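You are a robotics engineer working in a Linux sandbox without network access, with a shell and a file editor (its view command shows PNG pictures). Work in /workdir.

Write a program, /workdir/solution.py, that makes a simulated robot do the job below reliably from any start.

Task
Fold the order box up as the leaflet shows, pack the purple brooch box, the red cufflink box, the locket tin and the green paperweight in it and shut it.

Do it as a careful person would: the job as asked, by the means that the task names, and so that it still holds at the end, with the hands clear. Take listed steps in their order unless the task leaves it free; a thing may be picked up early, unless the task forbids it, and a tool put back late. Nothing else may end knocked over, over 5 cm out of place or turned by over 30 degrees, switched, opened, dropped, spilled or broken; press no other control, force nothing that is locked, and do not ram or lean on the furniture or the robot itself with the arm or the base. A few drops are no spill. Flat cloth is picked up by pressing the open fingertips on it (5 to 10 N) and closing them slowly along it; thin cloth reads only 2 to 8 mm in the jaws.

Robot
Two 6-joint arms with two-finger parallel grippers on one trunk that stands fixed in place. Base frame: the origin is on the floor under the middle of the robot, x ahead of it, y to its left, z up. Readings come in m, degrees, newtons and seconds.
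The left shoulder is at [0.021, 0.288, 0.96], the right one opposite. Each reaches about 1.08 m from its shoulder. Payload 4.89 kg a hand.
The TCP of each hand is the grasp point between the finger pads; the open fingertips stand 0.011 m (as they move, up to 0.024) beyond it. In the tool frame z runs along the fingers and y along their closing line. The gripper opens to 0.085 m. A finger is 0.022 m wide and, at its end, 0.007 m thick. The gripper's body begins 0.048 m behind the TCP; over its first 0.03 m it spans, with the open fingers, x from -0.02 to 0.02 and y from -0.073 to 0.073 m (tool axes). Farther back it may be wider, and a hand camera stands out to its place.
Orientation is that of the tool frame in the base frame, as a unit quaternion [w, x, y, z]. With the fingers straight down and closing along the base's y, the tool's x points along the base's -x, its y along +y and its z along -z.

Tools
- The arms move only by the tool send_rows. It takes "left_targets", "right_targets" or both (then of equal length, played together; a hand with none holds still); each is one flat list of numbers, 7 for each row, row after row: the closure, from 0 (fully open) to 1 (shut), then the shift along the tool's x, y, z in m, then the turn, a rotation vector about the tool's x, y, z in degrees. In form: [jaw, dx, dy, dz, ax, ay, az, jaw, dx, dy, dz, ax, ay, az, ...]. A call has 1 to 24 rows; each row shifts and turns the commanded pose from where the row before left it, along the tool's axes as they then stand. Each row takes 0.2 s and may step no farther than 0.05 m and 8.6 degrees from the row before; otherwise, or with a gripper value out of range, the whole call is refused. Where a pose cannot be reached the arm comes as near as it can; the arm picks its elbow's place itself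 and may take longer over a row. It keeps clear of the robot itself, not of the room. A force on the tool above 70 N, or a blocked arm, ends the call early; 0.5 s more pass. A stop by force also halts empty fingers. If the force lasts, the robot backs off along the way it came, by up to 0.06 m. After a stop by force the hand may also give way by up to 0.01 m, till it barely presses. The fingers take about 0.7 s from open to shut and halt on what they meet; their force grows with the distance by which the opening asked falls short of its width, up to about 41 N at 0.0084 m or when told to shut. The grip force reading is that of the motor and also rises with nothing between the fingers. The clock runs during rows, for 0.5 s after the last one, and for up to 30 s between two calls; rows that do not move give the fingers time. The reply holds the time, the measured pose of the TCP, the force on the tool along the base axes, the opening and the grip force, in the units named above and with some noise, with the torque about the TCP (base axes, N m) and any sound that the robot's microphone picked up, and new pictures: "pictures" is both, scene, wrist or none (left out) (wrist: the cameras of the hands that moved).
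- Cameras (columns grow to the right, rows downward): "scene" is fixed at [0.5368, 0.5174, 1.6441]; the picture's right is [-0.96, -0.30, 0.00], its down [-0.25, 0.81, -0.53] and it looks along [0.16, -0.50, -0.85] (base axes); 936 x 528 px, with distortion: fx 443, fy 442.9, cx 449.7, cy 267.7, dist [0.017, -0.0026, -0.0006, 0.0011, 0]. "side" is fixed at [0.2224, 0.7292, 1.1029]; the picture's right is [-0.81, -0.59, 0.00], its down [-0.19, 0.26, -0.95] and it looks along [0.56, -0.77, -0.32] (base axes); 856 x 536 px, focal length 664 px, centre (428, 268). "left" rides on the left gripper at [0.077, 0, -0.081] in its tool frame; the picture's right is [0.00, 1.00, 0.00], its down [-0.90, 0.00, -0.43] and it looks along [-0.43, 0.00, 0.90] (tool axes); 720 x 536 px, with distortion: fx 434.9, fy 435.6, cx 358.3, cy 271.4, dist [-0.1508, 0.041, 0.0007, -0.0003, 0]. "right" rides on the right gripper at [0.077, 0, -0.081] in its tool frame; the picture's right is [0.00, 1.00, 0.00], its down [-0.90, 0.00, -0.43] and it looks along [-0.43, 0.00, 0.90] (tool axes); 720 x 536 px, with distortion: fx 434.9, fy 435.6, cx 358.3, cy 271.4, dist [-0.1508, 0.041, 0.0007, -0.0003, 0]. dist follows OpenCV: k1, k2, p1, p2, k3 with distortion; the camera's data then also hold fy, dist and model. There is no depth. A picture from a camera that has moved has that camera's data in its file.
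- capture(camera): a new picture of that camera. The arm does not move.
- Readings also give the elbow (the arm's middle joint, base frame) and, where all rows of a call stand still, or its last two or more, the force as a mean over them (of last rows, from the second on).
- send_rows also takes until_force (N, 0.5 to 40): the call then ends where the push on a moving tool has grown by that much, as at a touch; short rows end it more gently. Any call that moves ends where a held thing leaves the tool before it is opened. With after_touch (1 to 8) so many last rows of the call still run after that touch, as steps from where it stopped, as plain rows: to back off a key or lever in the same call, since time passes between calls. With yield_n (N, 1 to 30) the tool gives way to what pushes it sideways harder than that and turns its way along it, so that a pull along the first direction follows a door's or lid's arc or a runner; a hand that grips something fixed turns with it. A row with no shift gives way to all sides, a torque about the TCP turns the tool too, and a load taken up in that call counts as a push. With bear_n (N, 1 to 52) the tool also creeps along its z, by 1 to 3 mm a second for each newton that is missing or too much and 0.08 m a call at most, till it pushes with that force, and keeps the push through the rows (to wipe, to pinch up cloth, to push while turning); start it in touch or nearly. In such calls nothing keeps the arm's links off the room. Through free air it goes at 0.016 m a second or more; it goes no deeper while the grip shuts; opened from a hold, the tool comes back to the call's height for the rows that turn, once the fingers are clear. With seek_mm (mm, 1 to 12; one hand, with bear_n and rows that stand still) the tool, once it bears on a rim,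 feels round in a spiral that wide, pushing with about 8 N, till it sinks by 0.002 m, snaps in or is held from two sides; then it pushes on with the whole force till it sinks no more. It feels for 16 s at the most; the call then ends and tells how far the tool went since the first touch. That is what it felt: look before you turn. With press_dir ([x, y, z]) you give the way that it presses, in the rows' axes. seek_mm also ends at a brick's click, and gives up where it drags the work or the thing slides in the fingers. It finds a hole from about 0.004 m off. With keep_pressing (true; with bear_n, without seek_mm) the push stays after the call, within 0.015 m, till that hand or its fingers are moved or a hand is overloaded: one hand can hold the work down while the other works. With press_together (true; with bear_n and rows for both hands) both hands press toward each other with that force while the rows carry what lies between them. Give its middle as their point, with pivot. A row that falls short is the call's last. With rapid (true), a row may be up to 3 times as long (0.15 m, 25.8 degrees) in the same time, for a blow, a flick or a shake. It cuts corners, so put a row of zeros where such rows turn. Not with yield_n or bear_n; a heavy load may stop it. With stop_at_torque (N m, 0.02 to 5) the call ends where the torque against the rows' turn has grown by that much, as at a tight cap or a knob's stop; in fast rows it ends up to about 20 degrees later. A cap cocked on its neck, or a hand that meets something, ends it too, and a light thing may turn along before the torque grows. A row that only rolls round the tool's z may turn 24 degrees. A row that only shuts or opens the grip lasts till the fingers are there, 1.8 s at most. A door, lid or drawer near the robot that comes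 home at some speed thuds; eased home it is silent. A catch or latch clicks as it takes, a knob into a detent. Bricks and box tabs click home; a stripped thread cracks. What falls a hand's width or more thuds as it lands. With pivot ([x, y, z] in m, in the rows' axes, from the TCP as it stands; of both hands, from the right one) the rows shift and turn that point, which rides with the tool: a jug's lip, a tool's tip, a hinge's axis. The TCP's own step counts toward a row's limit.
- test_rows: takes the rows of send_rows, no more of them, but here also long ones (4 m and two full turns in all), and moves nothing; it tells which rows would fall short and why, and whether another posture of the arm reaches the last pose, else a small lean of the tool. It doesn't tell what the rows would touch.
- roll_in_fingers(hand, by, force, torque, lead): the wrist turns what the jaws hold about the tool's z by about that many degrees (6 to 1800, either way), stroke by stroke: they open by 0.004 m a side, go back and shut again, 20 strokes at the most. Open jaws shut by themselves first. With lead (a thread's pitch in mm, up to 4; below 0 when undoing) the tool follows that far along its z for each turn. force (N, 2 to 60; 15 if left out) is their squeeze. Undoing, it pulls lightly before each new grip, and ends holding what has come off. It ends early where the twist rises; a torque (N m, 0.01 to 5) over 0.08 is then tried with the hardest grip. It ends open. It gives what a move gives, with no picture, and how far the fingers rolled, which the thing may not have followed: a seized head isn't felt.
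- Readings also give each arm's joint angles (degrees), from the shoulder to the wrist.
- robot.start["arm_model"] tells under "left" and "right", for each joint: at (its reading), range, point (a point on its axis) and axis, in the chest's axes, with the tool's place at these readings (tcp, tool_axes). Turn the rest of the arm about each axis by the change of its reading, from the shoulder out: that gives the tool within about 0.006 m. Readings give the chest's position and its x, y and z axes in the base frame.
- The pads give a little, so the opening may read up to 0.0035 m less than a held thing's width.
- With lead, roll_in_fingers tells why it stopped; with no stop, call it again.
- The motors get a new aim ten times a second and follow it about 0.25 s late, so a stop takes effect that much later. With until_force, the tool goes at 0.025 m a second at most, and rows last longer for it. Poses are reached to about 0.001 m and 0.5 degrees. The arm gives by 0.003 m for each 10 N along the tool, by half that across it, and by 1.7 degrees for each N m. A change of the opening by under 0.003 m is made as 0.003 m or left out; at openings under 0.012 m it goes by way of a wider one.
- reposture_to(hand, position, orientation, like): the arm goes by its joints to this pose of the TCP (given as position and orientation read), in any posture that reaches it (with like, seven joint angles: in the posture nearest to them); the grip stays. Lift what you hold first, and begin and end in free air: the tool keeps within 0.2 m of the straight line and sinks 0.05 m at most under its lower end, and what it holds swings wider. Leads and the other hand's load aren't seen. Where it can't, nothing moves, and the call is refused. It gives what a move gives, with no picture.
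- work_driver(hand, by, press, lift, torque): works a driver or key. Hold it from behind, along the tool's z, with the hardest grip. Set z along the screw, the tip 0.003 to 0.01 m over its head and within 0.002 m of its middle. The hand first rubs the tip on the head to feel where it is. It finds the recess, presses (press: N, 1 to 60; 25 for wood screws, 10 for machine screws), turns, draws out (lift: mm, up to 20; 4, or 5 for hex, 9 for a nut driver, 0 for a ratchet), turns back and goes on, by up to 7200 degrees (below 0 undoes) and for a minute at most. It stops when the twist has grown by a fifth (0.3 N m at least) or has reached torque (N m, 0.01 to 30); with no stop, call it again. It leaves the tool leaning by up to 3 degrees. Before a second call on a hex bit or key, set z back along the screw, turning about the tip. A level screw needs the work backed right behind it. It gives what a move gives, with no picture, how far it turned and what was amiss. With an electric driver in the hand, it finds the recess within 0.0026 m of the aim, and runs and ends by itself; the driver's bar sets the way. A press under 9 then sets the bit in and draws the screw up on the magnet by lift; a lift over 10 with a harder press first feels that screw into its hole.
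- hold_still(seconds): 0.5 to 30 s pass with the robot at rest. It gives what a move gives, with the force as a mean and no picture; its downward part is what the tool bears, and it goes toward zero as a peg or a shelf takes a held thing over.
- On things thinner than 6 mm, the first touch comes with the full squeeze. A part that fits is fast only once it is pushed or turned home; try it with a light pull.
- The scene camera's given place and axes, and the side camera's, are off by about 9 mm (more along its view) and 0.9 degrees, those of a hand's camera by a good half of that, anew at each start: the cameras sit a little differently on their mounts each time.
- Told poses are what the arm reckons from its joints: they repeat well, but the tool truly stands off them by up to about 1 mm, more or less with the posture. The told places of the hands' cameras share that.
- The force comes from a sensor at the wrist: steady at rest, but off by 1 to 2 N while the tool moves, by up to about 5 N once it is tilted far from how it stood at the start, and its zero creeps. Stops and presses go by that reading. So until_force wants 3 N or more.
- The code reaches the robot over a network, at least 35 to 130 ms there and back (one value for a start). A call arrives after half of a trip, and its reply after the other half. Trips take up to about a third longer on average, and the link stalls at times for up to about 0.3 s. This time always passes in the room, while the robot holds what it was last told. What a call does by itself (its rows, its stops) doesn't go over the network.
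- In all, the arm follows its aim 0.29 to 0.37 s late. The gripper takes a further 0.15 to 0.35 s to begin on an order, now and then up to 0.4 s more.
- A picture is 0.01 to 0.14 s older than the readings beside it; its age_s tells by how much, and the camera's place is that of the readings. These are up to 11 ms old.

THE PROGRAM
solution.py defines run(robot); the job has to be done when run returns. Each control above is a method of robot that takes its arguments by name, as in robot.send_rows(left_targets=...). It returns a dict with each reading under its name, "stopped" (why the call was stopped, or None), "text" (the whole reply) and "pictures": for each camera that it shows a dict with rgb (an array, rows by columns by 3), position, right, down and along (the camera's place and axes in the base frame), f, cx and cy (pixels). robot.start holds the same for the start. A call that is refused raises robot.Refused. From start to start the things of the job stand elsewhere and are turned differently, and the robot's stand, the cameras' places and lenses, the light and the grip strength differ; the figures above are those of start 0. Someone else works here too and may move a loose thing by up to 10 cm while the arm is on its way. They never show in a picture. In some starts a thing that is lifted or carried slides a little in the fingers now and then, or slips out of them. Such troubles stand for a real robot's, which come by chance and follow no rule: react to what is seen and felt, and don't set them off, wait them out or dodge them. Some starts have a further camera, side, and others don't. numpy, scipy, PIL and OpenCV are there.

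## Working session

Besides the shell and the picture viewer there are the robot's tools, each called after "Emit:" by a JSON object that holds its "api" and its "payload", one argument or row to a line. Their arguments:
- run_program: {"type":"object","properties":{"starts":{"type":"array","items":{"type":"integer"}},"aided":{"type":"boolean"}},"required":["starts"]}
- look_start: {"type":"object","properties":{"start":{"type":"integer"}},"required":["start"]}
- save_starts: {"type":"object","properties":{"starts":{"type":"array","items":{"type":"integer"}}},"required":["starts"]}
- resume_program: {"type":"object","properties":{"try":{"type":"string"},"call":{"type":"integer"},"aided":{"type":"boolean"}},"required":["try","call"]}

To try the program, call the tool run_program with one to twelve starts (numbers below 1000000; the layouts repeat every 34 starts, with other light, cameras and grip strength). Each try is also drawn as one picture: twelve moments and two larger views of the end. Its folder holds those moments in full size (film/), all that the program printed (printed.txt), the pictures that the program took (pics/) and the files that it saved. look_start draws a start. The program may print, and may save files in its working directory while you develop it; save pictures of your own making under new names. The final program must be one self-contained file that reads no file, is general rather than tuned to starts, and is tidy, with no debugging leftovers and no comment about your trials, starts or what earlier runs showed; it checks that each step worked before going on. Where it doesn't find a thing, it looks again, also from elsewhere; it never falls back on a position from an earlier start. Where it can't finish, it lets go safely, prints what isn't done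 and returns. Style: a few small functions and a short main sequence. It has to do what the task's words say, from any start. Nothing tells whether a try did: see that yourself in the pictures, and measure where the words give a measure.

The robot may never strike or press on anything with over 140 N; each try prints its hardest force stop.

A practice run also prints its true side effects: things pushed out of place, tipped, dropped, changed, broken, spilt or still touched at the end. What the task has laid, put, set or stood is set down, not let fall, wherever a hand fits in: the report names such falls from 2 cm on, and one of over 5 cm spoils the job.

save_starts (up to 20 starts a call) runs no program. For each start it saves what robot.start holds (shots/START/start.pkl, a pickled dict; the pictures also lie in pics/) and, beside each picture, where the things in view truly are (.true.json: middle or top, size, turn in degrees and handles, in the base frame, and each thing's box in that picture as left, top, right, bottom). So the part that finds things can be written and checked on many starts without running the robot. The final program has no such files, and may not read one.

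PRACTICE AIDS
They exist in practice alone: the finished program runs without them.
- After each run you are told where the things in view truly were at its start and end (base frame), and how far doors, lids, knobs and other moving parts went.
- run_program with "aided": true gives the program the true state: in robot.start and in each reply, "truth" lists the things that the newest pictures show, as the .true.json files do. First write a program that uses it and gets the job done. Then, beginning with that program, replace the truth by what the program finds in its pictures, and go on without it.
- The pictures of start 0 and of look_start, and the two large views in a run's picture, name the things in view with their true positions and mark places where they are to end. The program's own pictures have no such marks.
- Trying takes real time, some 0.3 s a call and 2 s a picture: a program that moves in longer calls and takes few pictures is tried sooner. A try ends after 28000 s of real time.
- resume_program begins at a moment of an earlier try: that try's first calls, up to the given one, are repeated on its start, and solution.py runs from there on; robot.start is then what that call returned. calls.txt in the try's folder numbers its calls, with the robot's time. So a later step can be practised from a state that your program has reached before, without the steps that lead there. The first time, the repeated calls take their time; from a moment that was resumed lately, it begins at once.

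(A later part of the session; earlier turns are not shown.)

Emit:
{"api": "run_program", "payload": {
  "starts": [136,138,148,154],
  "aided": true
}}

```text
start 136: the program ran to its end; ended at 716 s after 269 calls; force stops 0; side effects: none; picture: runs/046_start136/film.png
truly, at the start (base frame, m): order box middle [0.765, 0.091, 0.741], turned 8.0 degrees; purple brooch box middle [0.797, -0.193, 0.762], turned -19.0 degrees; order box inside top [0.765, 0.093, 0.743], turned 8.0 degrees; red cufflink box middle [0.845, -0.311, 0.762], turned -29.0 degrees; locket tin middle [0.88, -0.229, 0.761], turned -23.0 degrees; green paperweight middle [0.762, -0.276, 0.762], turned -23.0 degrees; order box left back ear middle [0.631, 0.184, 0.741], turned to 0.0 degrees (shut 90.0, open 0.0); order box left lid wing middle [0.625, 0.294, 0.741], turned to 0.0 degrees (shut 90.0, open 0.0); order box left side middle [0.647, 0.074, 0.741], turned to 0.0 degrees (shut 90.0, open 0.0); order box back wall middle [0.749, 0.201, 0.741], turned to -0.0 degrees (shut 90.0, open 0.0); order box lid middle [0.734, 0.306, 0.741], turned to 0.0 degrees (shut 90.0, open 0.0); order box left front ear middle [0.663, -0.037, 0.741], turned to -0.0 degrees (shut 90.0, open 0.0); order box lid flap middle [0.719, 0.407, 0.741], turned to 0.0 degrees (shut 90.0, open 0.0); order box front wall middle [0.781, -0.019, 0.741], turned to -0.0 degrees (shut 90.0, open 0.0); brown project board middle [0.821, -0.252, 0.746], turned -23.0 degrees; order box right back ear middle [0.867, 0.218, 0.741], turned to 0.0 degrees (shut 90.0, open 0.0)
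truly, at the end (base frame, m): order box middle [0.74, 0.03, 0.741], turned 0.0 degrees; purple brooch box middle [0.706, 0.064, 0.753], turned 0.0 degrees; order box inside top [0.74, 0.032, 0.743], turned 0.0 degrees; red cufflink box middle [0.705, 0.005, 0.753], turned 91.0 degrees; locket tin middle [0.773, 0.003, 0.752], turned -8.0 degrees; green paperweight middle [0.773, 0.064, 0.753], turned 5.0 degrees; order box left lid wing middle [0.652, 0.033, 0.771], turned to 96.6 degrees (shut 90.0, open 0.0); order box left side middle [0.646, 0.029, 0.766], turned to 90.3 degrees (shut 90.0, open 0.0); order box left back ear middle [0.673, 0.113, 0.766], turned to 89.4 degrees (shut 90.0, open 0.0); order box left front ear middle [0.675, -0.054, 0.766], turned to 89.6 degrees (shut 90.0, open 0.0); order box lid middle [0.74, 0.037, 0.79], turned to 92.6 degrees (shut 90.0, open 0.0); order box wall top middle [0.741, -0.054, 0.791], turned to 85.0 degrees (shut 90.0, open 0.0); order box lid flap middle [0.74, -0.045, 0.77], turned to 87.0 degrees (shut 90.0, open 0.0); order box inner wall middle [0.74, -0.05, 0.767], turned to 94.1 degrees (shut 90.0, open 0.0); order box back wall middle [0.739, 0.118, 0.766], turned to 87.4 degrees (shut 90.0, open 0.0); order box front wall middle [0.741, -0.057, 0.766], turned to 89.4 degrees (shut 90.0, open 0.0)
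truly, parts that move: order box left back ear turns from 90 (shut) to 0 (open) degrees: 0 at the start, -64.9 to 163.9 on the way, 89.4 at the end; order box left lid wing turns from 90 (shut) to 0 (open) degrees: 0 at the start, -0.2 to 163.4 on the way, 96.6 at the end; order box left side turns from 90 (shut) to 0 (open) degrees: 0 at the start, -0.4 to 156.6 on the way, 90.3 at the end; order box back wall turns from 90 (shut) to 0 (open) degrees: -0 at the start, -0.3 to 90.6 on the way, 87.4 at the end; order box lid turns from 90 (shut) to 0 (open) degrees: 0 at the start, -0.5 to 92.6 on the way, 92.6 at the end; order box left front ear turns from 90 (shut) to 0 (open) degrees: -0 at the start, -64.9 to 161 on the way, 89.6 at the end; order box lid flap turns from 90 (shut) to 0 (open) degrees: 0 at the start, 0 to 97.6 on the way, 87 at the end; order box front wall turns from 90 (shut) to 0 (open) degrees: -0 at the start, -0.3 to 90.5 on the way, 89.4 at the end

start 138: the program ran to its end; ended at 721 s after 279 calls; force stops 0; side effects: none; picture: runs/046_start138/film.png
truly, at the start (base frame, m): order box middle [0.798, 0.184, 0.741], turned 36.0 degrees; purple brooch box middle [0.911, -0.249, 0.762], turned 162.0 degrees; order box inside top [0.797, 0.185, 0.743], turned 36.0 degrees; red cufflink box middle [0.861, -0.131, 0.762], turned 152.0 degrees; locket tin middle [0.827, -0.215, 0.761], turned 158.0 degrees; green paperweight middle [0.945, -0.165, 0.762], turned 158.0 degrees; order box left back ear middle [0.637, 0.203, 0.741], turned to 0.0 degrees (shut 90.0, open 0.0); order box left lid wing middle [0.58, 0.297, 0.741], turned to 0.0 degrees (shut 90.0, open 0.0); order box left side middle [0.702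, 0.113, 0.741], turned to 0.0 degrees (shut 90.0, open 0.0); brown project board middle [0.886, -0.19, 0.746], turned 158.0 degrees; order box back wall middle [0.733, 0.273, 0.741], turned to -0.0 degrees (shut 90.0, open 0.0); order box lid middle [0.67, 0.359, 0.741], turned to -0.0 degrees (shut 90.0, open 0.0); order box left front ear middle [0.769, 0.023, 0.741], turned to -0.0 degrees (shut 90.0, open 0.0); order box lid flap middle [0.61, 0.441, 0.741], turned to 0.0 degrees (shut 90.0, open 0.0)
truly, at the end (base frame, m): order box middle [0.741, 0.041, 0.741], turned -1.0 degrees; purple brooch box middle [0.708, 0.077, 0.753], turned 179.0 degrees; order box inside top [0.741, 0.043, 0.743], turned -1.0 degrees; red cufflink box middle [0.708, 0.017, 0.753], turned -92.0 degrees; locket tin middle [0.775, 0.014, 0.752], turned 176.0 degrees; green paperweight middle [0.774, 0.076, 0.753], turned 173.0 degrees; order box left lid wing middle [0.653, 0.047, 0.77], turned to 96.6 degrees (shut 90.0, open 0.0); order box left side middle [0.647, 0.043, 0.766], turned to 91.3 degrees (shut 90.0, open 0.0); order box left back ear middle [0.676, 0.126, 0.765], turned to 89.5 degrees (shut 90.0, open 0.0); order box left front ear middle [0.675, -0.041, 0.765], turned to 89.6 degrees (shut 90.0, open 0.0); order box lid middle [0.741, 0.048, 0.789], turned to 93.4 degrees (shut 90.0, open 0.0); order box wall top middle [0.74, -0.042, 0.791], turned to 84.4 degrees (shut 90.0, open 0.0); order box lid flap middle [0.74, -0.034, 0.768], turned to 86.3 degrees (shut 90.0, open 0.0); order box inner wall middle [0.74, -0.038, 0.767], turned to 94.8 degrees (shut 90.0, open 0.0); order box back wall middle [0.742, 0.129, 0.766], turned to 87.5 degrees (shut 90.0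, open 0.0); order box front wall middle [0.74, -0.046, 0.766], turned to 89.4 degrees (shut 90.0, open 0.0)
truly, parts that move: order box left back ear turns from 90 (shut) to 0 (open) degrees: 0 at the start, -59.1 to 161.4 on the way, 89.5 at the end; order box left lid wing turns from 90 (shut) to 0 (open) degrees: 0 at the start, -0.2 to 163 on the way, 96.6 at the end; order box left side turns from 90 (shut) to 0 (open) degrees: 0 at the start, 0 to 154.8 on the way, 91.3 at the end; order box back wall turns from 90 (shut) to 0 (open) degrees: -0 at the start, -0.3 to 90.6 on the way, 87.5 at the end; order box lid turns from 90 (shut) to 0 (open) degrees: -0 at the start, -0.5 to 93.4 on the way, 93.4 at the end; order box left front ear turns from 90 (shut) to 0 (open) degrees: -0 at the start, -59.1 to 160 on the way, 89.6 at the end; order box lid flap turns from 90 (shut) to 0 (open) degrees: 0 at the start, 0 to 99.6 on the way, 86.3 at the end; order box right lid wing turns from 90 (shut) to 0 (open) degrees: 0 at the start, 0 to 164.3 on the way, 97.3 at the end

start 148: the program ran to its end; ended at 678 s after 264 calls; force stops 0; side effects: none; picture: runs/046_start148/film.png
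truly, at the start (base frame, m): order box middle [0.831, 0.215, 0.741], turned -7.0 degrees; purple brooch box middle [0.806, -0.209, 0.762], turned -136.0 degrees; order box inside top [0.831, 0.216, 0.743], turned -7.0 degrees; red cufflink box middle [0.679, -0.197, 0.762], turned -146.0 degrees; locket tin middle [0.737, -0.267, 0.761], turned -140.0 degrees; green paperweight middle [0.749, -0.14, 0.762], turned -140.0 degrees; brown project board middle [0.743, -0.203, 0.746], turned -140.0 degrees; order box left side middle [0.712, 0.23, 0.741], turned to 0.0 degrees (shut 90.0, open 0.0); order box left front ear middle [0.699, 0.118, 0.741], turned to -0.0 degrees (shut 90.0, open 0.0); order box left back ear middle [0.726, 0.339, 0.741], turned to 0.0 degrees (shut 90.0, open 0.0); order box front wall middle [0.817, 0.104, 0.741], turned to -0.0 degrees (shut 90.0, open 0.0); order box wall top middle [0.813, 0.077, 0.741], turned to -0.0 degrees (shut 90.0, open 0.0); order box inner wall middle [0.81, 0.05, 0.741], turned to -0.0 degrees (shut 90.0, open 0.0); order box back wall middle [0.844, 0.325, 0.741], turned to -0.0 degrees (shut 90.0, open 0.0); order box left lid wing middle [0.75, 0.447, 0.741], turned to 0.0 degrees (shut 90.0, open 0.0)
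truly, at the end (base frame, m): order box middle [0.688, 0.134, 0.741], turned 1.0 degrees; purple brooch box middle [0.653, 0.168, 0.753], turned -88.0 degrees; order box inside top [0.688, 0.136, 0.743], turned 1.0 degrees; red cufflink box middle [0.655, 0.106, 0.753], turned -88.0 degrees; locket tin middle [0.722, 0.107, 0.752], turned -123.0 degrees; green paperweight middle [0.719, 0.169, 0.753], turned -126.0 degrees; order box left lid wing middle [0.6, 0.136, 0.771], turned to 96.0 degrees (shut 90.0, open 0.0); order box left side middle [0.594, 0.132, 0.766], turned to 91.1 degrees (shut 90.0, open 0.0); order box left back ear middle [0.62, 0.216, 0.765], turned to 89.5 degrees (shut 90.0, open 0.0); order box left front ear middle [0.625, 0.049, 0.765], turned to 89.6 degrees (shut 90.0, open 0.0); order box lid middle [0.688, 0.141, 0.79], turned to 92.8 degrees (shut 90.0, open 0.0); order box wall top middle [0.69, 0.05, 0.791], turned to 85.3 degrees (shut 90.0, open 0.0); brown project board middle [0.743, -0.203, 0.746], turned -140.0 degrees; order box lid flap middle [0.689, 0.059, 0.77], turned to 86.9 degrees (shut 90.0, open 0.0); order box inner wall middle [0.69, 0.054, 0.767], turned to 93.8 degrees (shut 90.0, open 0.0); order box back wall middle [0.686, 0.222, 0.766], turned to 87.4 degrees (shut 90.0, open 0.0)
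truly, parts that move: order box left side turns from 90 (shut) to 0 (open) degrees: 0 at the start, -0.2 to 157.6 on the way, 91.1 at the end; order box left front ear turns from 90 (shut) to 0 (open) degrees: -0 at the start, -68.1 to 161 on the way, 89.6 at the end; order box left back ear turns from 90 (shut) to 0 (open) degrees: 0 at the start, -68 to 164.5 on the way, 89.5 at the end; order box front wall turns from 90 (shut) to 0 (open) degrees: -0 at the start, -0.4 to 90.5 on the way, 89.4 at the end; order box wall top turns from 90 (shut) to 0 (open) degrees: -0 at the start, -0.4 to 98.3 on the way, 85.3 at the end; order box inner wall turns from 90 (shut) to 0 (open) degrees: -0 at the start, -0 to 109.2 on the way, 93.8 at the end; order box back wall turns from 90 (shut) to 0 (open) degrees: -0 at the start, -0.4 to 90.6 on the way, 87.4 at the end; order box left lid wing turns from 90 (shut) to 0 (open) degrees: 0 at the start, -0.2 to 161.4 on the way, 96 at the end

start 154: the program ran to its end; ended at 690 s after 263 calls; force stops 0; side effects: none; picture: runs/046_start154/film.png
truly, at the start (base frame, m): order box middle [0.779, 0.373, 0.741], turned -4.0 degrees; purple brooch box middle [0.745, -0.195, 0.762], turned 113.0 degrees; order box inside top [0.779, 0.375, 0.743], turned -4.0 degrees; red cufflink box middle [0.802, -0.081, 0.762], turned 103.0 degrees; locket tin middle [0.716, -0.11, 0.761], turned 109.0 degrees; green paperweight middle [0.83, -0.166, 0.762], turned 109.0 degrees; order box left front ear middle [0.653, 0.268, 0.741], turned to -0.0 degrees (shut 90.0, open 0.0); order box left side middle [0.66, 0.381, 0.741], turned to 0.0 degrees (shut 90.0, open 0.0); order box front wall middle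 [0.772, 0.262, 0.741], turned to -0.0 degrees (shut 90.0, open 0.0); order box wall top middle [0.77, 0.234, 0.741], turned to -0.0 degrees (shut 90.0, open 0.0); order box inner wall middle [0.769, 0.207, 0.741], turned to -0.0 degrees (shut 90.0, open 0.0); order box left back ear middle [0.667, 0.491, 0.741], turned to 0.0 degrees (shut 90.0, open 0.0); brown project board middle [0.773, -0.138, 0.746], turned 109.0 degrees; order box right front ear middle [0.891, 0.254, 0.741], turned to -0.0 degrees (shut 90.0, open 0.0); order box back wall middle [0.786, 0.484, 0.741], turned to -0.0 degrees (shut 90.0, open 0.0); order box right side middle [0.898, 0.366, 0.741], turned to 0.0 degrees (shut 90.0, open 0.0)
truly, at the end (base frame, m): order box middle [0.736, 0.089, 0.741], turned 1.0 degrees; purple brooch box middle [0.702, 0.124, 0.753], turned 91.0 degrees; order box inside top [0.736, 0.091, 0.743], turned 1.0 degrees; red cufflink box middle [0.702, 0.062, 0.753], turned 91.0 degrees; locket tin middle [0.769, 0.061, 0.752], turned 135.0 degrees; green paperweight middle [0.768, 0.123, 0.753], turned 124.0 degrees; order box left lid wing middle [0.649, 0.092, 0.77], turned to 97.2 degrees (shut 90.0, open 0.0); order box left side middle [0.642, 0.088, 0.766], turned to 91.3 degrees (shut 90.0, open 0.0); order box left back ear middle [0.669, 0.172, 0.765], turned to 89.5 degrees (shut 90.0, open 0.0); order box left front ear middle [0.672, 0.005, 0.765], turned to 89.6 degrees (shut 90.0, open 0.0); order box lid middle [0.736, 0.096, 0.789], turned to 93.7 degrees (shut 90.0, open 0.0); order box wall top middle [0.737, 0.005, 0.791], turned to 83.5 degrees (shut 90.0, open 0.0); order box lid flap middle [0.737, 0.014, 0.767], turned to 86.0 degrees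 (shut 90.0, open 0.0); order box inner wall middle [0.737, 0.009, 0.767], turned to 95.6 degrees (shut 90.0, open 0.0); order box back wall middle [0.735, 0.176, 0.766], turned to 87.5 degrees (shut 90.0, open 0.0); order box front wall middle [0.737, 0.002, 0.766], turned to 89.5 degrees (shut 90.0, open 0.0)
truly, parts that move: order box left front ear turns from 90 (shut) to 0 (open) degrees: -0 at the start, -65.5 to 162.6 on the way, 89.6 at the end; order box left side turns from 90 (shut) to 0 (open) degrees: 0 at the start, -0.7 to 156.8 on the way, 91.3 at the end; order box front wall turns from 90 (shut) to 0 (open) degrees: -0 at the start, -0.3 to 90.5 on the way, 89.5 at the end; order box wall top turns from 90 (shut) to 0 (open) degrees: -0 at the start, -0.4 to 98.7 on the way, 83.5 at the end; order box inner wall turns from 90 (shut) to 0 (open) degrees: -0 at the start, -0 to 109 on the way, 95.6 at the end; order box left back ear turns from 90 (shut) to 0 (open) degrees: 0 at the start, -65.4 to 165 on the way, 89.5 at the end; order box right front ear turns from 90 (shut) to 0 (open) degrees: -0 at the start, -62.3 to 157.7 on the way, 89.6 at the end; order box back wall turns from 90 (shut) to 0 (open) degrees: -0 at the start, -0.2 to 90.6 on the way, 87.5 at the end
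```

```bash
cd /workdir; dev/sm
```

```text
046_start136: edge 632 @726,77 ns=93 @738,204 ns=90 fs=92 fs=81 fbe=92 ns=81 nbe=92 fs=78 ffe=89 nfe=90 ns=80 ns=90 fs=91 fro=87 BODY 131 @738,30 ns=90 nw=98 fw=96 fla=50 bac=41 LID 192 P R S G PACKED 246 bac=41 bac=88 lid=92 SHUT | mis 0.012 err 2.2
046_start138: edge 634 @718,106 MOVED#22(23.7) ns=91 @740,213 ns=90 fs=92 fbe=92 fs=81 ns=80 nbe=92 ffe=90 fs=78 ns=79 nfe=90 ns=92 fs=91 fro=87 BODY 134 @741,40 ns=91 nw=98 fw=97 fla=50 bac=40 LID 194 P R S G G PACKED 257 bac=40 bac=87 lid=92 SHUT | mis 0.006 err 1.8
046_start148: edge 584 @692,163 MOVED#22(36.8) ns=93 @688,135 ns=90 fs=93 fs=82 fbe=92 nbe=92 ns=81 fs=80 ffe=89 nfe=90 ns=80 ns=90 fs=91 fro=87 BODY 134 nw=96 fw=98 fla=50 bac=39 LID 188 P R S G PACKED 242 bac=39 bac=87 lid=92 SHUT | mis 0.012 err 1.5
046_start154: edge 630 @730,246 ns=93 fs=91 fs=81 fbe=92 ns=82 nbe=92 fs=78 ffe=89 nfe=90 ns=80 ns=91 fs=91 fro=87 BODY 127 @735,89 ns=91 nw=97 fw=97 fla=50 bac=40 LID 187 P R S G PACKED 241 bac=40 bac=88 lid=92 SHUT | mis 0.003 err 2.1
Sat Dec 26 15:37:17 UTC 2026
```

```bash
cd /workdir; ls; wc -l src/*.py; cat dev/mk; cat dev/sm
```

```text
__pycache__
dev
pics
runs
shots
solution.py
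src
start0
  123 src/a_head.py
  126 src/b_rig.py
  125 src/c_cam.py
  106 src/d_box.py
  121 src/e_look.py
   83 src/e_place.py
  247 src/f_fold.py
  105 src/g_pack.py
   70 src/h_shut.py
   24 src/y_main.py
   11 src/z_run.py
 1141 total
#!/bin/bash
# usage: mk runner.py  -> development solution.py
cd /workdir; cat src/[a-y]_*.py dev/spy.py dev/$1 > solution.py; python3 -m py_compile solution.py
#!/bin/bash
# one line per run: fold results, attempts, end
cd /workdir/runs; n=${1:-$(ls -d * | tail -1 | cut -c1-3)}; for d in $n*; do echo -n "$d: "; python3 - $d <<'P'
import sys,re
out=[];worst=0;err=0
for l in open(sys.argv[1]+'/log.txt'):
    l=re.sub(' +',' ',l.strip())
    if l.startswith('SURVEY'): out.append(re.search(r'edge \d+',l).group(0))
    elif l.startswith('BOX'):
        w=l.split('|')[0].split(); worst=max(worst,float(w[9])); f=[x for x in w[10:]]
        e=re.search(r'err \[ ?(\S+) +(\S+) ?\]',l)
        if e: err=max(err,abs(float(e.group(1))),abs(float(e.group(2))))
        if w[2]=='placed': out.append('@%s,%s'%(w[3].split('.')[0],w[4].split('.')[0]))
        if float(w[7])>15: out.append('MOVED%s(%s)'%(w[1],w[7]))
        if float(w[9])>.02: out.append('MIS%s(%s)'%(w[1],w[9]))
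        out+=[re.sub(r'\.\d','',x) for x in f]
    elif l.startswith('THING') and 'close_look' in l: out.append(l.split()[3][0].upper()+('?' if 'None' in l.split('|')[0] else ''))
    elif l.startswith(('LETGO','TROUBLE')): out.append('<<'+l[:160]+'>>')
    elif l.startswith(('BODY','LID','PACKED')): out.append(l)
    elif l.startswith('SHUT'): out.append('SHUT')
print(' '.join(out),'| mis %.3f err %.1f'%(worst,err))
P
done; date
```

```bash
cd /workdir; cat src/a_head.py src/b_rig.py src/c_cam.py
```

```text
"""Folds the order box, packs the four things in it and shuts it.

Lengths are in mm and heights count from the table top. In the box's frame u runs across
the blank, away from the robot, and v along it, from the front wall to the lid.
"""
import re
from collections import namedtuple
from contextlib import contextmanager, suppress
from dataclasses import dataclass, field, replace

import cv2
import numpy as np
from scipy.ndimage import map_coordinates
from scipy.optimize import least_squares
from scipy.spatial.transform import Rotation

HANDS = ("left", "right")
UP = np.array([0.0, 0.0, 1.0])
TABLE = np.array([0.0, 0.0, 740.0])
SHOULDER = {"left": np.array([60.0, 420.0, 220.0]), "right": np.array([60.0, -420.0, 220.0])}
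CAMERA_MOUNT = np.array([77.0, 0.0, -81.0])
SIGHT = np.array([-0.29, 0.0, 0.96])


class Trouble(Exception):
    """A move was stopped, or something is not as it has to be."""


# ---------------------------------------------------------------- geometry

Way = namedtuple("Way", "point axes gap step")


def heading(degrees):
    return np.array([np.cos(np.radians(degrees)), np.sin(np.radians(degrees))])


def turn(axis, degrees):
    return cv2.Rodrigues(np.radians(np.multiply(axis, degrees, dtype=float)))[0]


def leaning(degrees, toward):
    return turn((*heading(toward + 90), 0), degrees)


def wrapped(degrees, period=360):
    return (degrees + period / 2) % period - period / 2


def finger_length(gap):
    """How far the fingertips stand beyond the TCP at this opening."""
    return np.sqrt(57.2 ** 2 - (gap / 2 - 5.7) ** 2) - 32.7


def hand_shape(way):
    """The corners of convex shapes round the two fingers and the gripper's body."""
    tip = finger_length(way.gap) + 5
    finger = np.array([(x, way.gap / 2 + y, z) for x in (-15, 15) for y, z in ((-5, -50), (-5, tip), (14, tip), (40, -25))])
    body = np.array([(x, y, z) for x in (-35, 35) for y in (-50, 50) for z in (-50, -200)])
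    return [way.point + part @ way.axes.T for part in (finger, finger * (1, -1, 1), body)]


@dataclass
class Frame:
    """A level frame on the table."""
    x: float
    y: float
    yaw: float

    @property
    def axes(self):
        return turn(UP, self.yaw)

    def at(self, x, y, yaw, **changes):
        return replace(self, x=x, y=y, yaw=yaw, **changes)

    def __call__(self, u, v, z=0):
        return self.axes @ (u, v, z) + (self.x, self.y, 0)

    def local(self, point):
        return (point - self(0, 0)) @ self.axes

    def tool(self, roll=0, lean=0, toward=-90):
        """Fingers down, closing along v at roll 0, the hand leaning toward a heading."""
        return self.axes @ leaning(lean, toward) @ turn(UP, roll) @ np.diag([-1, 1, -1])

    def way(self, u, v, z, axes, gap=0, step=45, spot=(0, 0)):
        """The pose that puts a spot of the fingertips (off their middle along the tool's x, y) at u, v, z."""
        return Way(self(u, v, z) - axes @ (*spot, finger_length(gap)), axes, gap, step)

    def off(self, other):
        """How far apart the two frames are within 150 mm of their origins."""
        return np.hypot(self.x - other.x, self.y - other.y) + 2.6 * abs(wrapped(self.yaw - other.yaw))


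BASE = Frame(0, 0, 0)
PARK = {"left": BASE.way(600, 520, 220, BASE.tool(0)), "right": BASE.way(620, -330, 200, BASE.tool(90))}


def reach(hand, way):
    """By how much upper arm and forearm, 817 mm together, get to the wrist with some bend left."""
    fingers = way.axes[:, 2]
    wrist = way.point - 242 * fingers - SHOULDER[hand]
    swing = np.arctan2(wrist[1], wrist[0]) + np.arcsin(134 / np.hypot(*wrist[:2])) * np.sign(SHOULDER[hand][1])
    plane = np.array([(np.cos(swing), np.sin(swing), 0), UP])
    out, up = plane @ fingers
    return 810 - np.linalg.norm(plane @ wrist - 100 * np.array([-up, out]) / np.hypot(out, up))


def first(choices, trouble):
    for choice in choices:
        return choice
    raise Trouble(trouble)


def viewpoint(hand, target, axes, distance, gap=85):
    """A pose in reach, leaning as little as may be, from which the camera sees the target clear of the fingers."""
    homeward = np.degrees(np.arctan2(*(SHOULDER[hand] - target)[1::-1]))
    leaned = (leaning(lean, homeward) @ axes for lean in range(0, 50, 6))
    ways = (Way(target - axes @ (distance * SIGHT + CAMERA_MOUNT), axes, gap, 45) for axes in leaned)
    return first((way for way in ways if reach(hand, way) > 10), "a view is out of reach")


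# ---------------------------------------------------------------- the robot

class Rig:
    """Moves the hands through lists of poses and takes pictures."""

    def __init__(self, robot):
        self.robot = robot
        self.reply = robot.hold_still(seconds=0.5)
        self.aim = {hand: self.pose(hand) for hand in HANDS}
        self.mount = {hand: np.zeros(6) for hand in HANDS}
        self.gain = {hand: np.ones(3, np.float32) for hand in HANDS}

    def pose(self, hand):
        w, x, y, z = self.reply[hand + "_orientation"]
        point = np.multiply(self.reply[hand + "_position"], 1000) - TABLE
        return Way(point, Rotation.from_quat([x, y, z, w]).as_matrix(), self.gap(hand), 45)

    def gap(self, hand):
        return float(np.clip(self.reply[hand + "_finger_gap"] * 1000, 0, 85))

    def tip(self, hand):
        pose = self.pose(hand)
        return pose.point + pose.axes[:, 2] * finger_length(pose.gap)

    def force(self, hand):
        return np.array(self.reply.get(hand + "_mean force", self.reply[hand + "_force"]))

    def wait(self, seconds):
        self.reply = self.robot.hold_still(seconds=seconds)

    def picture(self, hand):
        picture = dict(self.robot.capture(camera=hand)["pictures"][hand])
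        picture["rgb"] = picture["rgb"] * self.gain[hand]
        picture["position"] = np.multiply(picture["position"], 1000) - TABLE
        picture["axes"] = np.column_stack([picture["right"], picture["down"], picture["along"]])
        picture["hands"] = [part for side in HANDS for part in hand_shape(self.pose(side))[:2 + (side != hand)]]
        return remounted(picture, self.mount[hand])

    def raised(self, hand, height=80):
        """The hand's aim, lifted straight up until the fingertips are at this height."""
        aim = self.aim[hand]
        tip = aim.point[2] + aim.axes[2, 2] * finger_length(aim.gap)
        return aim._replace(point=aim.point + UP * max(0, height - tip), step=45)

    def divided(self, hand, ways):
        """One pose for each row on the straight lines through these poses."""
        last, rows = self.aim[hand], []
        for way in ways:
            shift = way.point - last.point
            spin = Rotation.from_matrix(last.axes.T @ way.axes).as_rotvec(degrees=True)
            roll = np.diff([np.degrees(np.arctan2(*-axes[1::-1, 0])) for axes in (last.axes, way.axes)])[0]
            if abs(roll) > 120 and roll * spin[2] > 0:  # the wrist can't turn the camera through straight ahead
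                spin *= 1 - 360 / np.linalg.norm(spin)
            count = int(np.ceil(max(1, np.linalg.norm(shift) / way.step - 1e-6, np.linalg.norm(spin) / 8.4)))
            rows += [Way(last.point + shift * k / count, last.axes @ turn(spin, k / count), way.gap, 49)
                     for k in range(1, count + 1)]
            last = way
        return rows

    def targets(self, hand, rows):
        numbers = []
        for row in rows:
            last, self.aim[hand] = self.aim[hand], row
            numbers += [1 - row.gap / 85, *(row.point - last.point) @ last.axes / 1000,
                        *Rotation.from_matrix(last.axes.T @ row.axes).as_rotvec(degrees=True)]
        return [float(number) for number in numbers]

    def move(self, left=(), right=(), carrying=False, **options):
        """Plays the poses; tells whether a touch asked for with until_force ended them."""
        plan = {hand: ways for hand, ways in zip(HANDS, (left, right)) if len(ways)}
        for _ in range(20):
            plan = {hand: self.divided(hand, ways) for hand, ways in plan.items()}
            length = max(map(len, plan.values()))
            plan = {hand: rows + rows[-1:] * (length - len(rows)) for hand, rows in plan.items()}
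            rows = {hand + "_targets": self.targets(hand, plan[hand][:24]) for hand in plan}
            self.reply = self.robot.send_rows(pictures="none", **rows, **options)
            stop, done = self.reply["stopped"] or "", 24
            if "out of reach" in self.reply["text"]:
                stop = stop or "a pose is out of reach"
            if stop:  # it resets what both hands were told, also a hand's push on the card
                plan = {hand: plan.get(hand, [self.aim[hand]] * length) for hand in HANDS}
                self.aim = {hand: self.pose(hand)._replace(gap=self.aim[hand].gap) for hand in HANDS}
                if "left the tool" in stop and not carrying:
                    done = int(re.search(r"row (\d+)", stop).group(1)) - 1
                elif "until_force" in options and "limit" not in stop and "reach" not in stop:
                    return True
                else:
                    raise Trouble(stop)
            if done >= length:
                return False
            plan = {hand: rows[done:] for hand, rows in plan.items()}
        raise Trouble("the move does not come to its end")

    def go(self, hand, *ways, **options):
        return self.move(**{hand: ways}, **options)

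    def travel(self, **goals):
        """Lifts the hands clear of the walls and takes each to its pose."""
        plan = {hand: [self.raised(hand), way] for hand, way in goals.items()
                if np.linalg.norm(way.point - self.aim[hand].point) > 12 or not np.allclose(way.axes, self.aim[hand].axes, atol=0.05)}
        if plan:
            self.move(**plan)
        for hand in plan:  # rows add up from the pose last told, so a small tilt of that grows to an offset
            if np.linalg.norm(self.pose(hand).point - self.aim[hand].point) > 1.3:
                self.aim[hand] = self.aim[hand]._replace(point=self.pose(hand).point)

    def let_go(self):
        """Sets down what is carried, opens the fingers and lifts the hands."""
        for hand in HANDS:
            aim, gap = self.aim[hand], self.gap(hand)
            with suppress(Trouble, self.robot.Refused):
                if gap > max(15, aim.gap + 5):
                    self.go(hand, aim._replace(point=aim.point - UP * self.tip(hand)[2], step=5), until_force=6)
                self.go(hand, *[self.aim[hand]._replace(gap=min(gap + 10, 85))] * 4)
                self.go(hand, self.raised(hand, 130)._replace(step=15))

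    @contextmanager
    def attempt(self):
        """Lets go where the work within runs into trouble, so that it can be looked at and tried again."""
        try:
            yield
        except Trouble as trouble:
            print(f"An attempt ended early: {trouble}")
            self.let_go()


# ---------------------------------------------------------------- pictures

CARD = np.float32([0.5, 1, 1.04])
COLOURS = {"teal": (158, 200, 0.3, 1), "purple": (245, 320, 0.25, 1), "red": (-14, 11, 0.5, 1),
           "green": (90, 157, 0.25, 1), "silver": (-30, 330, 0, 0.28)}


def remounted(picture, error):
    """The picture with its camera shifted (mm) and turned (degrees) along its own axes."""
    axes = picture["axes"]
    return {**picture, "position": picture["position"] + axes @ error[:3], "axes": axes @ turn(error[3:], 1)}


def project(picture, points):
    x, y, depth = np.moveaxis((points - picture["position"]) @ picture["axes"], -1, 0)
    x, y = (np.clip(c / np.maximum(depth, 1), -3, 3) for c in (x, y))
    k1, k2, p1, p2, k3 = picture.get("dist", np.zeros(5))
    r2 = np.minimum(x * x + y * y, 2)
    gain = 1 + r2 * (k1 + r2 * (k2 + r2 * k3))
    column = x * gain + 2 * p1 * x * y + p2 * (r2 + 2 * x * x)
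    row = y * gain + 2 * p2 * x * y + p1 * (r2 + 2 * y * y)
    return np.stack([picture["f"] * column + picture["cx"], picture.get("fy", picture["f"]) * row + picture["cy"]], -1)


def sample(image, pixels, outside=0):
    return map_coordinates(image, [pixels[..., 1], pixels[..., 0]], output=float, order=1, cval=outside)


def grown(mask, pixels):
    return cv2.dilate(mask, cv2.getStructuringElement(cv2.MORPH_ELLIPSE, (2 * pixels + 1,) * 2))


def solid(mask):
    """The mask without slits and holes."""
    mask = cv2.morphologyEx(mask, cv2.MORPH_CLOSE, np.ones((5, 5), np.uint8))
    return cv2.drawContours(mask, cv2.findContours(mask, cv2.RETR_EXTERNAL, cv2.CHAIN_APPROX_SIMPLE)[0], -1, 1, -1)


def distances(mask):
    """For each pixel, how far it lies outside the mask's rim; negative inside."""
    outside, inside = (cv2.distanceTransform(m, cv2.DIST_L2, cv2.DIST_MASK_PRECISE) for m in (1 - mask, mask))
    return outside - inside + mask - 0.5


def tones(picture, warmth=1):
    """Hue, saturation and value, with that much warmth of the light taken out."""
    smooth = cv2.GaussianBlur(picture["rgb"] * np.float32([1 / warmth, 1, warmth]) / 255, (0, 0), 0.7)
    return cv2.split(cv2.cvtColor(smooth, cv2.COLOR_RGB2HSV))


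def segmented(picture, colour, warmth=1):
    """Adds the patches of a colour, and the ground: what surely lies beside them and doesn't hide them."""
    hue, saturation, value = tones(picture, warmth)
    low, high, palest, deepest = COLOURS[colour]
    mask = ((hue - low) % 360 <= high - low) & (palest <= saturation) & (saturation <= deepest) & (value > 0.05)
    mask = cv2.morphologyEx(mask.astype(np.uint8), cv2.MORPH_OPEN, np.ones((3, 3), np.uint8))
    mask = solid(mask) if colour != "silver" else cv2.morphologyEx(mask, cv2.MORPH_CLOSE, np.ones((7, 7), np.uint8))
    ground = 1 - (mask | painted(mask.shape, [project(picture, part) for part in picture["hands"]]))
    if colour == "teal":
        wood = (12 < hue) & (hue < 60) & (saturation > 0.3) & (value > 0.1)
        ground &= cv2.morphologyEx(wood.astype(np.uint8), cv2.MORPH_OPEN, np.ones((3, 3), np.uint8))
    return {**picture, "mask": mask, "ground": ground, "distance": distances(mask)}


def painted(shape, polygons):
    """A mask of convex shapes, each given by points in pixels."""
    mask = np.zeros(shape, np.uint8)
    for pixels in polygons:
        cv2.fillConvexPoly(mask, cv2.convexHull(np.round(pixels * 16).astype(np.int32)), 1, shift=4)
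    return solid(mask)


def silhouette(picture, body):
    return painted(picture["mask"].shape, [project(picture, part) for part in body.parts(picture["position"])])


def misfit(picture, body):
    """Pixels that speak against the body being as given, for each one that speaks for it."""
    inside = silhouette(picture, body)
    band = cv2.dilate(inside, np.ones((41, 41), np.uint8)) - inside
    return (np.sum(inside & picture["ground"]) + np.sum(band & picture["mask"]) + 50) / (np.sum(inside & picture["mask"]) + 1)


def from_above(picture, image, xs, ys, z=0):
    """An image in the picture's pixels, laid on a level grid: rows along y, columns along x."""
    return sample(image, project(picture, np.dstack(np.broadcast_arrays(xs, ys[:, None], z)))).astype(np.float32)


def searched(picture, body, within, turns):
    """The body, put where its outline matches the picture best, and how well it does (up to 1)."""
    eye, cell, cells = picture["position"], body.cell, body.size // body.cell
    grid = np.arange(-cells - within // cell, cells + within // cell + 1) * cell
    evidence = from_above(picture, picture["mask"] - picture["ground"].astype(float), body.x + grid, body.y + grid, body.top)
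    best = 0, body
    for yaw in body.yaw + np.array(turns):
        rays = [part - eye for part in body.at(body.x, body.y, yaw).parts(eye)]
        shadows = [(eye + ray * (body.top - eye[2]) / ray[:, 2:] - body(0, 0))[:, :2] / cell + cells for ray in rays]
        inside = painted((2 * cells + 1,) * 2, shadows)
        band = grown(inside, 8) - inside
        pattern = (inside / inside.sum() - band / band.sum()).astype(np.float32) / 2
        _, score, _, (column, row) = cv2.minMaxLoc(cv2.matchTemplate(evidence, pattern, cv2.TM_CCORR))
        if score > best[0]:
            best = score, body.at(body.x + grid[column + cells], body.y + grid[row + cells], yaw)
    return best[1], best[0]


def fitted(views, values, spread):
    """The values for which the outlines in views(values), pairs of picture and body, lie on the patches' rims."""
    def pixels(values):
        return [(picture, body, project(picture, np.vstack(body.parts(picture["position"]))))
                for picture, body in views(values)]

    def errors(values):
        return np.concatenate([sample(picture["distance"], points[rim]) - 0.6
                               for (picture, _, points), rim in zip(pixels(values), rims)] + [3 * (values - start) / spread])

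    start = values
    for scale in (6, 2, 1):
        rims = [(sample(distances(silhouette(picture, body)), points, -9) > -1.3)
                & (sample(grown(picture["ground"], 3 + scale), points) > 0.5) for picture, body, points in pixels(values)]
        values = least_squares(errors, values, bounds=(start - 4 * spread, start + 4 * spread), loss="cauchy", f_scale=scale,
                               x_scale=spread, ftol=1e-3, max_nfev=20).x
    return values
```

```bash
cd /workdir; cat src/d_box.py src/e_look.py src/e_place.py
```

```text
# ---------------------------------------------------------------- the box and the things

def densely(corners, step=6):
    corners = np.array(corners, float)
    points = np.vstack([np.linspace(a, b, int(np.linalg.norm(b - a) / step) + 1, endpoint=False)
                        for a, b in zip(corners, np.roll(corners, -1, 0))])
    return np.column_stack([points, np.zeros(len(points))])


def blank_panels():
    """For each panel of the flat blank: its parent, a point on its crease, the way out from there, its outline."""
    def across(*half):
        return densely(half + tuple((-u, v) for u, v in half[::-1]))

    panels = {
        "floor": (None, (0, 0), (0, 1), across((94.5, -86.6), (94.5, 86.6))),
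        "front": ("floor", (0, -86.6), (0, -1), across((96, -86.6), (96, -135.5))),
        "rim": ("front", (0, -135.5), (0, -1), across((92.5, -135.5), (92.5, -142.3))),
        "inner": ("rim", (0, -142.3), (0, -1), across((92.3, -142.3), (89, -189.5))),
        "back": ("floor", (0, 86.6), (0, 1), across((95, 86.6), (95, 135.6))),
        "lid": ("back", (0, 135.6), (0, 1), across((90.5, 135.6), (90.5, 298.7))),
        "flap": ("lid", (0, 298.7), (0, 1), across((85, 298.7), (74, 339.7))),
    }
    outlines = {
        "side": [(94.5, -83.2), (144, -83.2), (144, 83.2), (94.5, 83.2)],
        "front ear": [(98.5, -83.2), (142, -83.2), (142, -123), (132.5, -143.4), (98.5, -143.4)],
        "back ear": [(98.5, 83.2), (142, 83.2), (142, 120.5), (132.5, 140), (98.5, 140)],
        "wing": [(90, 142), (98.5, 144.5), (107.5, 150.8), (115, 159), (124, 173), (131, 187.5), (131, 276.3), (90, 292.3)],
        "tab": [(34, -189.5), (71, -189.5), (66, -192.7), (38, -192.7)],
    }
    for end, s in ENDS.items():
        creases = {"side": ("floor", (s * 94.5, 0), (s, 0)), "wing": ("lid", (s * 90, 0), (s, 0)),
                   "front ear": (end + " side", (0, -83.2), (0, -1)), "back ear": (end + " side", (0, 83.2), (0, 1)),
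                   "tab": ("inner", (0, 0), (0, 1))}
        panels.update({f"{end} {name}": (*creases[name], densely(outlines[name]) * (s, 1, 1)) for name in creases})
    return panels


ENDS = {"near": -1, "far": 1}
PANELS = blank_panels()


@dataclass
class Box(Frame):
    """The order box, with the angle that each crease is folded to, and the table's edge and the tray beside it."""
    name, colour = "order box", "teal"
    cell, size, top, turns = 4, 390, 3, range(-180, 180, 6)
    folds: dict = field(default_factory=dict)
    table_edge: float = 0
    tray: np.ndarray = None

    def folded(self, folds):
        return replace(self, folds={**self.folds, **dict(folds)})

    def parts(self, eye):
        """Each panel's outline on the face that is turned to the eye."""
        placed, parts = {None: (self.axes, self(0, 0, 1.5))}, []
        for name, (parent, crease, out, outline) in PANELS.items():
            axes, origin = placed[parent]
            folded = axes @ turn((out[1], -out[0], 0), self.folds.get(name, 0))
            origin = origin + (axes - folded) @ (*crease, 0)
            placed[name] = folded, origin
            parts.append(outline @ folded.T + origin + 1.5 * folded[:, 2] * np.sign((eye - origin) @ folded[:, 2]))
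        return parts


@dataclass
class Thing(Frame):
    """A thing to pack, given by its outlines at some heights over its foot, with its place in the box."""
    name: str
    colour: str
    rings: list
    turns: range
    place: tuple
    foot: float = 12
    cell, size = 2, 70

    @property
    def top(self):
        return self.foot + self.rings[-1][0, 2]

    def width(self, bearing):
        """Its width along a heading of the base frame."""
        return np.ptp(self.rings[0][:, :2] @ heading(bearing - self.yaw))

    def parts(self, eye):
        return [np.vstack(self.rings) @ self.axes.T + self(0, 0, self.foot)]


def block(name, colour, length, width, height, place):
    outline = densely(np.array([(1, 1), (-1, 1), (-1, -1), (1, -1)]) * (length / 2, width / 2), 3)
    return Thing(*TRAY_SIDE, 0, name, colour, [outline, outline + UP * height], range(0, 180, 10), place)


def disc(name, colour, profile, place):
    circle = np.array([(*heading(angle), 0) for angle in range(0, 360, 6)])
    return Thing(*TRAY_SIDE, 0, name, colour, [circle * radius + UP * z for radius, z in profile], range(1), place)


TRAY_SIDE = (790, -200)
THINGS = (block("purple brooch box", "purple", 52, 52, 20, (-32, 35)),
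          block("red cufflink box", "red", 54, 40, 20, (-33, -27)),
          disc("locket tin", "silver", [(24.5, 0), (24.5, 19)], (34, -27)),
          disc("green paperweight", "green", [(23, 0), (23, 8), (17, 17), (6, 21)], (33, 35)))


# ---------------------------------------------------------------- looking

def spotted(picture, body, within):
    """The body fitted to a picture, or None where it isn't within that distance of where it was."""
    def sought(warmth):
        view = segmented(picture, body.colour, warmth)
        roughly, _ = searched(view, body, within, body.turns)  # the outline depends on the place
        return view, *searched(view, roughly, 32, body.turns)

    view, seen, score = max(map(sought, (0.96, 1.03, 1.1)), key=lambda result: result[-1])
    if score < 0.65:
        return None
    return seen.at(*fitted(lambda values: [(view, seen.at(*values))], np.array([seen.x, seen.y, seen.yaw]), np.array([5, 5, 10])))


def find(rig, hand, body, picture=None):
    """Finds a body roughly: in the picture at hand, else from one place over the table after the other."""
    rows = sorted(range(-400, 401, 200), key=lambda y: abs(y - body.y))
    for y, roll in [(y, roll) for roll in (0, 90) for y in rows[:3]] + [(None, None)]:
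        found = picture and spotted(picture, body, 500)
        if found:
            return found, picture
        if y is not None:
            rig.travel(**{hand: viewpoint(hand, BASE(790, y), BASE.tool(roll), 500)})
            picture = rig.picture(hand)
    raise Trouble(f"the {body.name} is not to be seen")


def balanced(rig, hand):
    """A picture of the blank. The camera's colour cast is taken out of it and of later ones, by the card's colour."""
    picture = segmented(rig.picture(hand), "teal")
    if picture["mask"].mean() > 0.05:
        card = np.median(picture["rgb"][picture["mask"] > 0], 0)
        rig.gain[hand] *= CARD * card[1] / card
        picture["rgb"] *= CARD * card[1] / card
    return segmented(picture, "teal")


def calibrated(rig):
    """Finds the flat blank, and from it how the hands' cameras sit on their mounts. Also gives the pictures."""
    def views(values):
        mounts = {"left": values[3:9], "right": values[9:]}
        return [(remounted(picture, mounts[hand]), Box(*values[:3])) for hand, picture in taken]

    box = Box(790, 200, 0)
    for _ in range(3):
        rig.travel(**PARK)
        box, _ = find(rig, "left", box)
        taken = []
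        for hand, v, axes, distance in (("left", 60, (0,), 430), ("left", -70, (-90,), 300), ("left", 200, (90, 17, 90), 380),
                                        ("right", -70, (90 - box.yaw,), 360), ("right", -70, (-box.yaw,), 330)):
            if hand == "right":
                rig.travel(left=PARK["left"])
            rig.travel(**{hand: viewpoint(hand, box(0, v), box.tool(*axes), distance)})
            taken.append((hand, balanced(rig, hand)))
            if len(taken) == 1:
                box, _ = searched(taken[0][1], box, 200, box.turns)
        values = fitted(views, np.r_[box.x, box.y, box.yaw, np.zeros(12)], np.r_[30, 30, 10, ([5] * 3 + [0.6] * 3) * 2])
        if max(misfit(*view) for view in views(values)) < 0.012:
            rig.mount = {"left": values[3:9], "right": values[9:]}
            return Box(values[0], values[1], wrapped(values[2])), [picture for picture, _ in views(values)]
    raise Trouble("the views of the blank do not agree")


def table_edge(pictures, box):
    """The x at which the table's wood begins."""
    xs, ys, votes = np.arange(box.x, 400, -4), box.y + np.arange(-300, 400, 8), 0
    for picture in pictures:
        beside = (grown(picture["mask"], 20) & picture["ground"]) > 0
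        hue, saturation, value = (tone / np.median(tone[beside]) for tone in tones(picture))
        wood = (abs(hue - 1) < 0.3) & (saturation > 0.8) & (value > 0.35)
        votes += from_above(picture, np.where(picture["mask"], 0, 2.0 * wood - 1), xs, ys).sum(0)
    return xs[np.argmax(np.cumsum(votes))]


def tray_rim(things):
    """The outline of the tray, whose corners lie 71 mm beyond the things."""
    points = np.array([(thing.x, thing.y) for thing in things])
    bearings = np.degrees(np.arctan2(*(points - points.mean(0)).T[::-1]))
    return densely((points + 71 * heading(bearings).T)[np.argsort(bearings)])


def box_in(picture, box, doubtful):
    """The box fitted to a picture, with the angles of the doubtful creases."""
    def posed(values):
        return box.at(*values[:3]).folded(zip(doubtful, values[3:]))

    hoped = {name: box.folds.get(name, 0) for name in doubtful}
    for _ in range(2 if doubtful else 1):
        for name in doubtful:
            doubts = {**{angle: 1e-3 + 3e-5 * abs(angle - hoped[name]) for angle in range(0, 141, 10)}, hoped[name]: 0}
            box = box.folded({name: min(doubts, key=lambda angle: misfit(picture, box.folded({name: angle})) + doubts[angle])})
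        values = np.array([box.x, box.y, box.yaw] + [box.folds[name] for name in doubtful], float)
        box = posed(fitted(lambda values: [(picture, posed(values))], values, np.array([10, 10, 3] + [2.5] * len(doubtful))))
    return box


def lookout(box, v):
    """Where the left camera looks at v from: straight above, from over the raised lid, or from beside the shut one."""
    if "lid" in box.folds:
        return viewpoint("left", box(0, 0, 40), box.tool(0, 35, 180), 360)
    return viewpoint("left", box(0, v), box.tool(90, 37 if "back" in box.folds else 17, 90), 380)


def look(rig, box, v, *doubtful):
    """The box as the left camera sees it."""
    for _ in range(3):
        rig.travel(left=lookout(box, v))
        picture = segmented(rig.picture("left"), box.colour)
        seen = box_in(picture, box, doubtful)
        if misfit(picture, seen) > 0.03:
            seen = box_in(picture, searched(picture, box, 150, range(-45, 46, 3))[0], doubtful)
        if misfit(picture, seen) > 0.03:
            seen = box_in(picture, box, list(box.folds))
        if misfit(picture, seen) <= 0.03:
            return seen
        rig.travel(right=PARK["right"])
        box, _ = find(rig, "left", box)
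    raise Trouble("the box does not look as it should")


# ---------------------------------------------------------------- sliding the box

def holding(box, u, v):
    """The right hand over a place at which it is to pin the card, leaning out of the left hand's way."""
    twist = 15 * (v > 100)
    return box.way(u, v, 75, box.tool(90 - twist, 25, -90 - twist), 50)


def aside(box):
    """The right hand, out of the left camera's way."""
    return box.way(0, -220, 110, box.tool(45), 60)


def near_wall(box, z, gap, step=45):
    return box.way(-94.5, 20, z, box.tool(90), gap, step)


def front_wall(box, z, gap, step=45):
    return box.way(0, -83.4, z, box.tool(0), gap, step)


def slack(box):
    """The least margin that the next folds have: in the hands' reach, from the tray and on the table."""
    inset = box.x - box.table_edge
    margins = [inset - 40, 115 - inset, 3 * (8 - abs(box.yaw))]
    if "front" in box.folds:
        lengths, left, right = [96] * 4, [box.way(151, 192, 90, box.tool(0))], [holding(box, 15, 170)]
    elif "near side" in box.folds:
        lengths, right = [222, 194, 194, 145], [holding(box, 0, -35), box.way(0, -57, 64, box.tool(90))]
        left = [box.way(164, 10, 90, box.tool(0)), on_ear(box, "far front ear", -45, 85), on_ear(box, "far front ear", 30, 20)]
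    else:
        lengths, left, right = [185, 185, 185, 135], [], [holding(box, 20, -35)]
        margins = [abs(box(-136, 10)[0] - box.table_edge) - 18]  # where the two edges meet, the fingers push the table
    u, v, _ = box.local(box.tray).T
    margins.append(min(-v - np.interp(abs(u), (25, 45, 100, 150, 200), lengths + [-200])))
    return min(margins + [reach("left", way) for way in left] + [reach("right", way) for way in right])


def between(box, goal):
    places = np.linspace((box.x, box.y, box.yaw), (goal.x, goal.y, goal.yaw), int(box.off(goal) / 12) + 2)
    return [box.at(*place) for place in places]


def drag(rig, box, goal):
    """Draws the flat blank along under the left fingertips. It follows most of the way."""
    def on_floor(box, z, step=45):
        return box.way(0, 40, z, box.tool(0), 85, step)

    rig.travel(left=on_floor(box, 60), right=PARK["right"])
    rig.go("left", on_floor(box, 10), on_floor(box, -9, 4), *(on_floor(place, -9) for place in between(box, goal)),
           on_floor(goal, 10, 6), on_floor(goal, 60))
    return goal.at(*(0.3 * box(0, 0) + 0.7 * goal(0, 0))[:2], goal.yaw)


def slide(rig, box, goal):
    """Pinches a standing wall and slides the box along by it."""
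    hand, wall = ("right", front_wall) if "front" in box.folds else ("left", near_wall)
    rig.travel(**{**PARK, hand: wall(box, 75, 40)})
    rig.go(hand, wall(box, 18, 40), *[wall(box, 18, 0)] * 4)
    if rig.gap(hand) > 1:
        rig.go(hand, *(wall(place, 18, 0) for place in between(box, goal)))
        box = goal
    rig.go(hand, *[wall(box, 18, 36)] * 4, wall(box, 75, 36))
    rig.travel(right=aside(box))
    return box


def placed(rig, box):
    """The box, brought to a place that suits the next folds unless it lies in one."""
    yaw, move, spare = (0, slide, 8) if "near side" in box.folds else (box.yaw, drag, 22)
    for _ in range(6):
        if slack(box) >= 0:
            return box
        places = (box.at(box.table_edge + inset, y, yaw) for inset in range(106, 30, -10) for y in range(30, 400, 5))
        goal = max(places, key=lambda place: min(slack(place), spare))
        if slack(box) > slack(goal) - 5:
            return box
        with rig.attempt():
            box = move(rig, box, goal)
        box = look(rig, box, 40, *{"near side"} & set(box.folds))
    raise Trouble("the box does not follow the hand")
```

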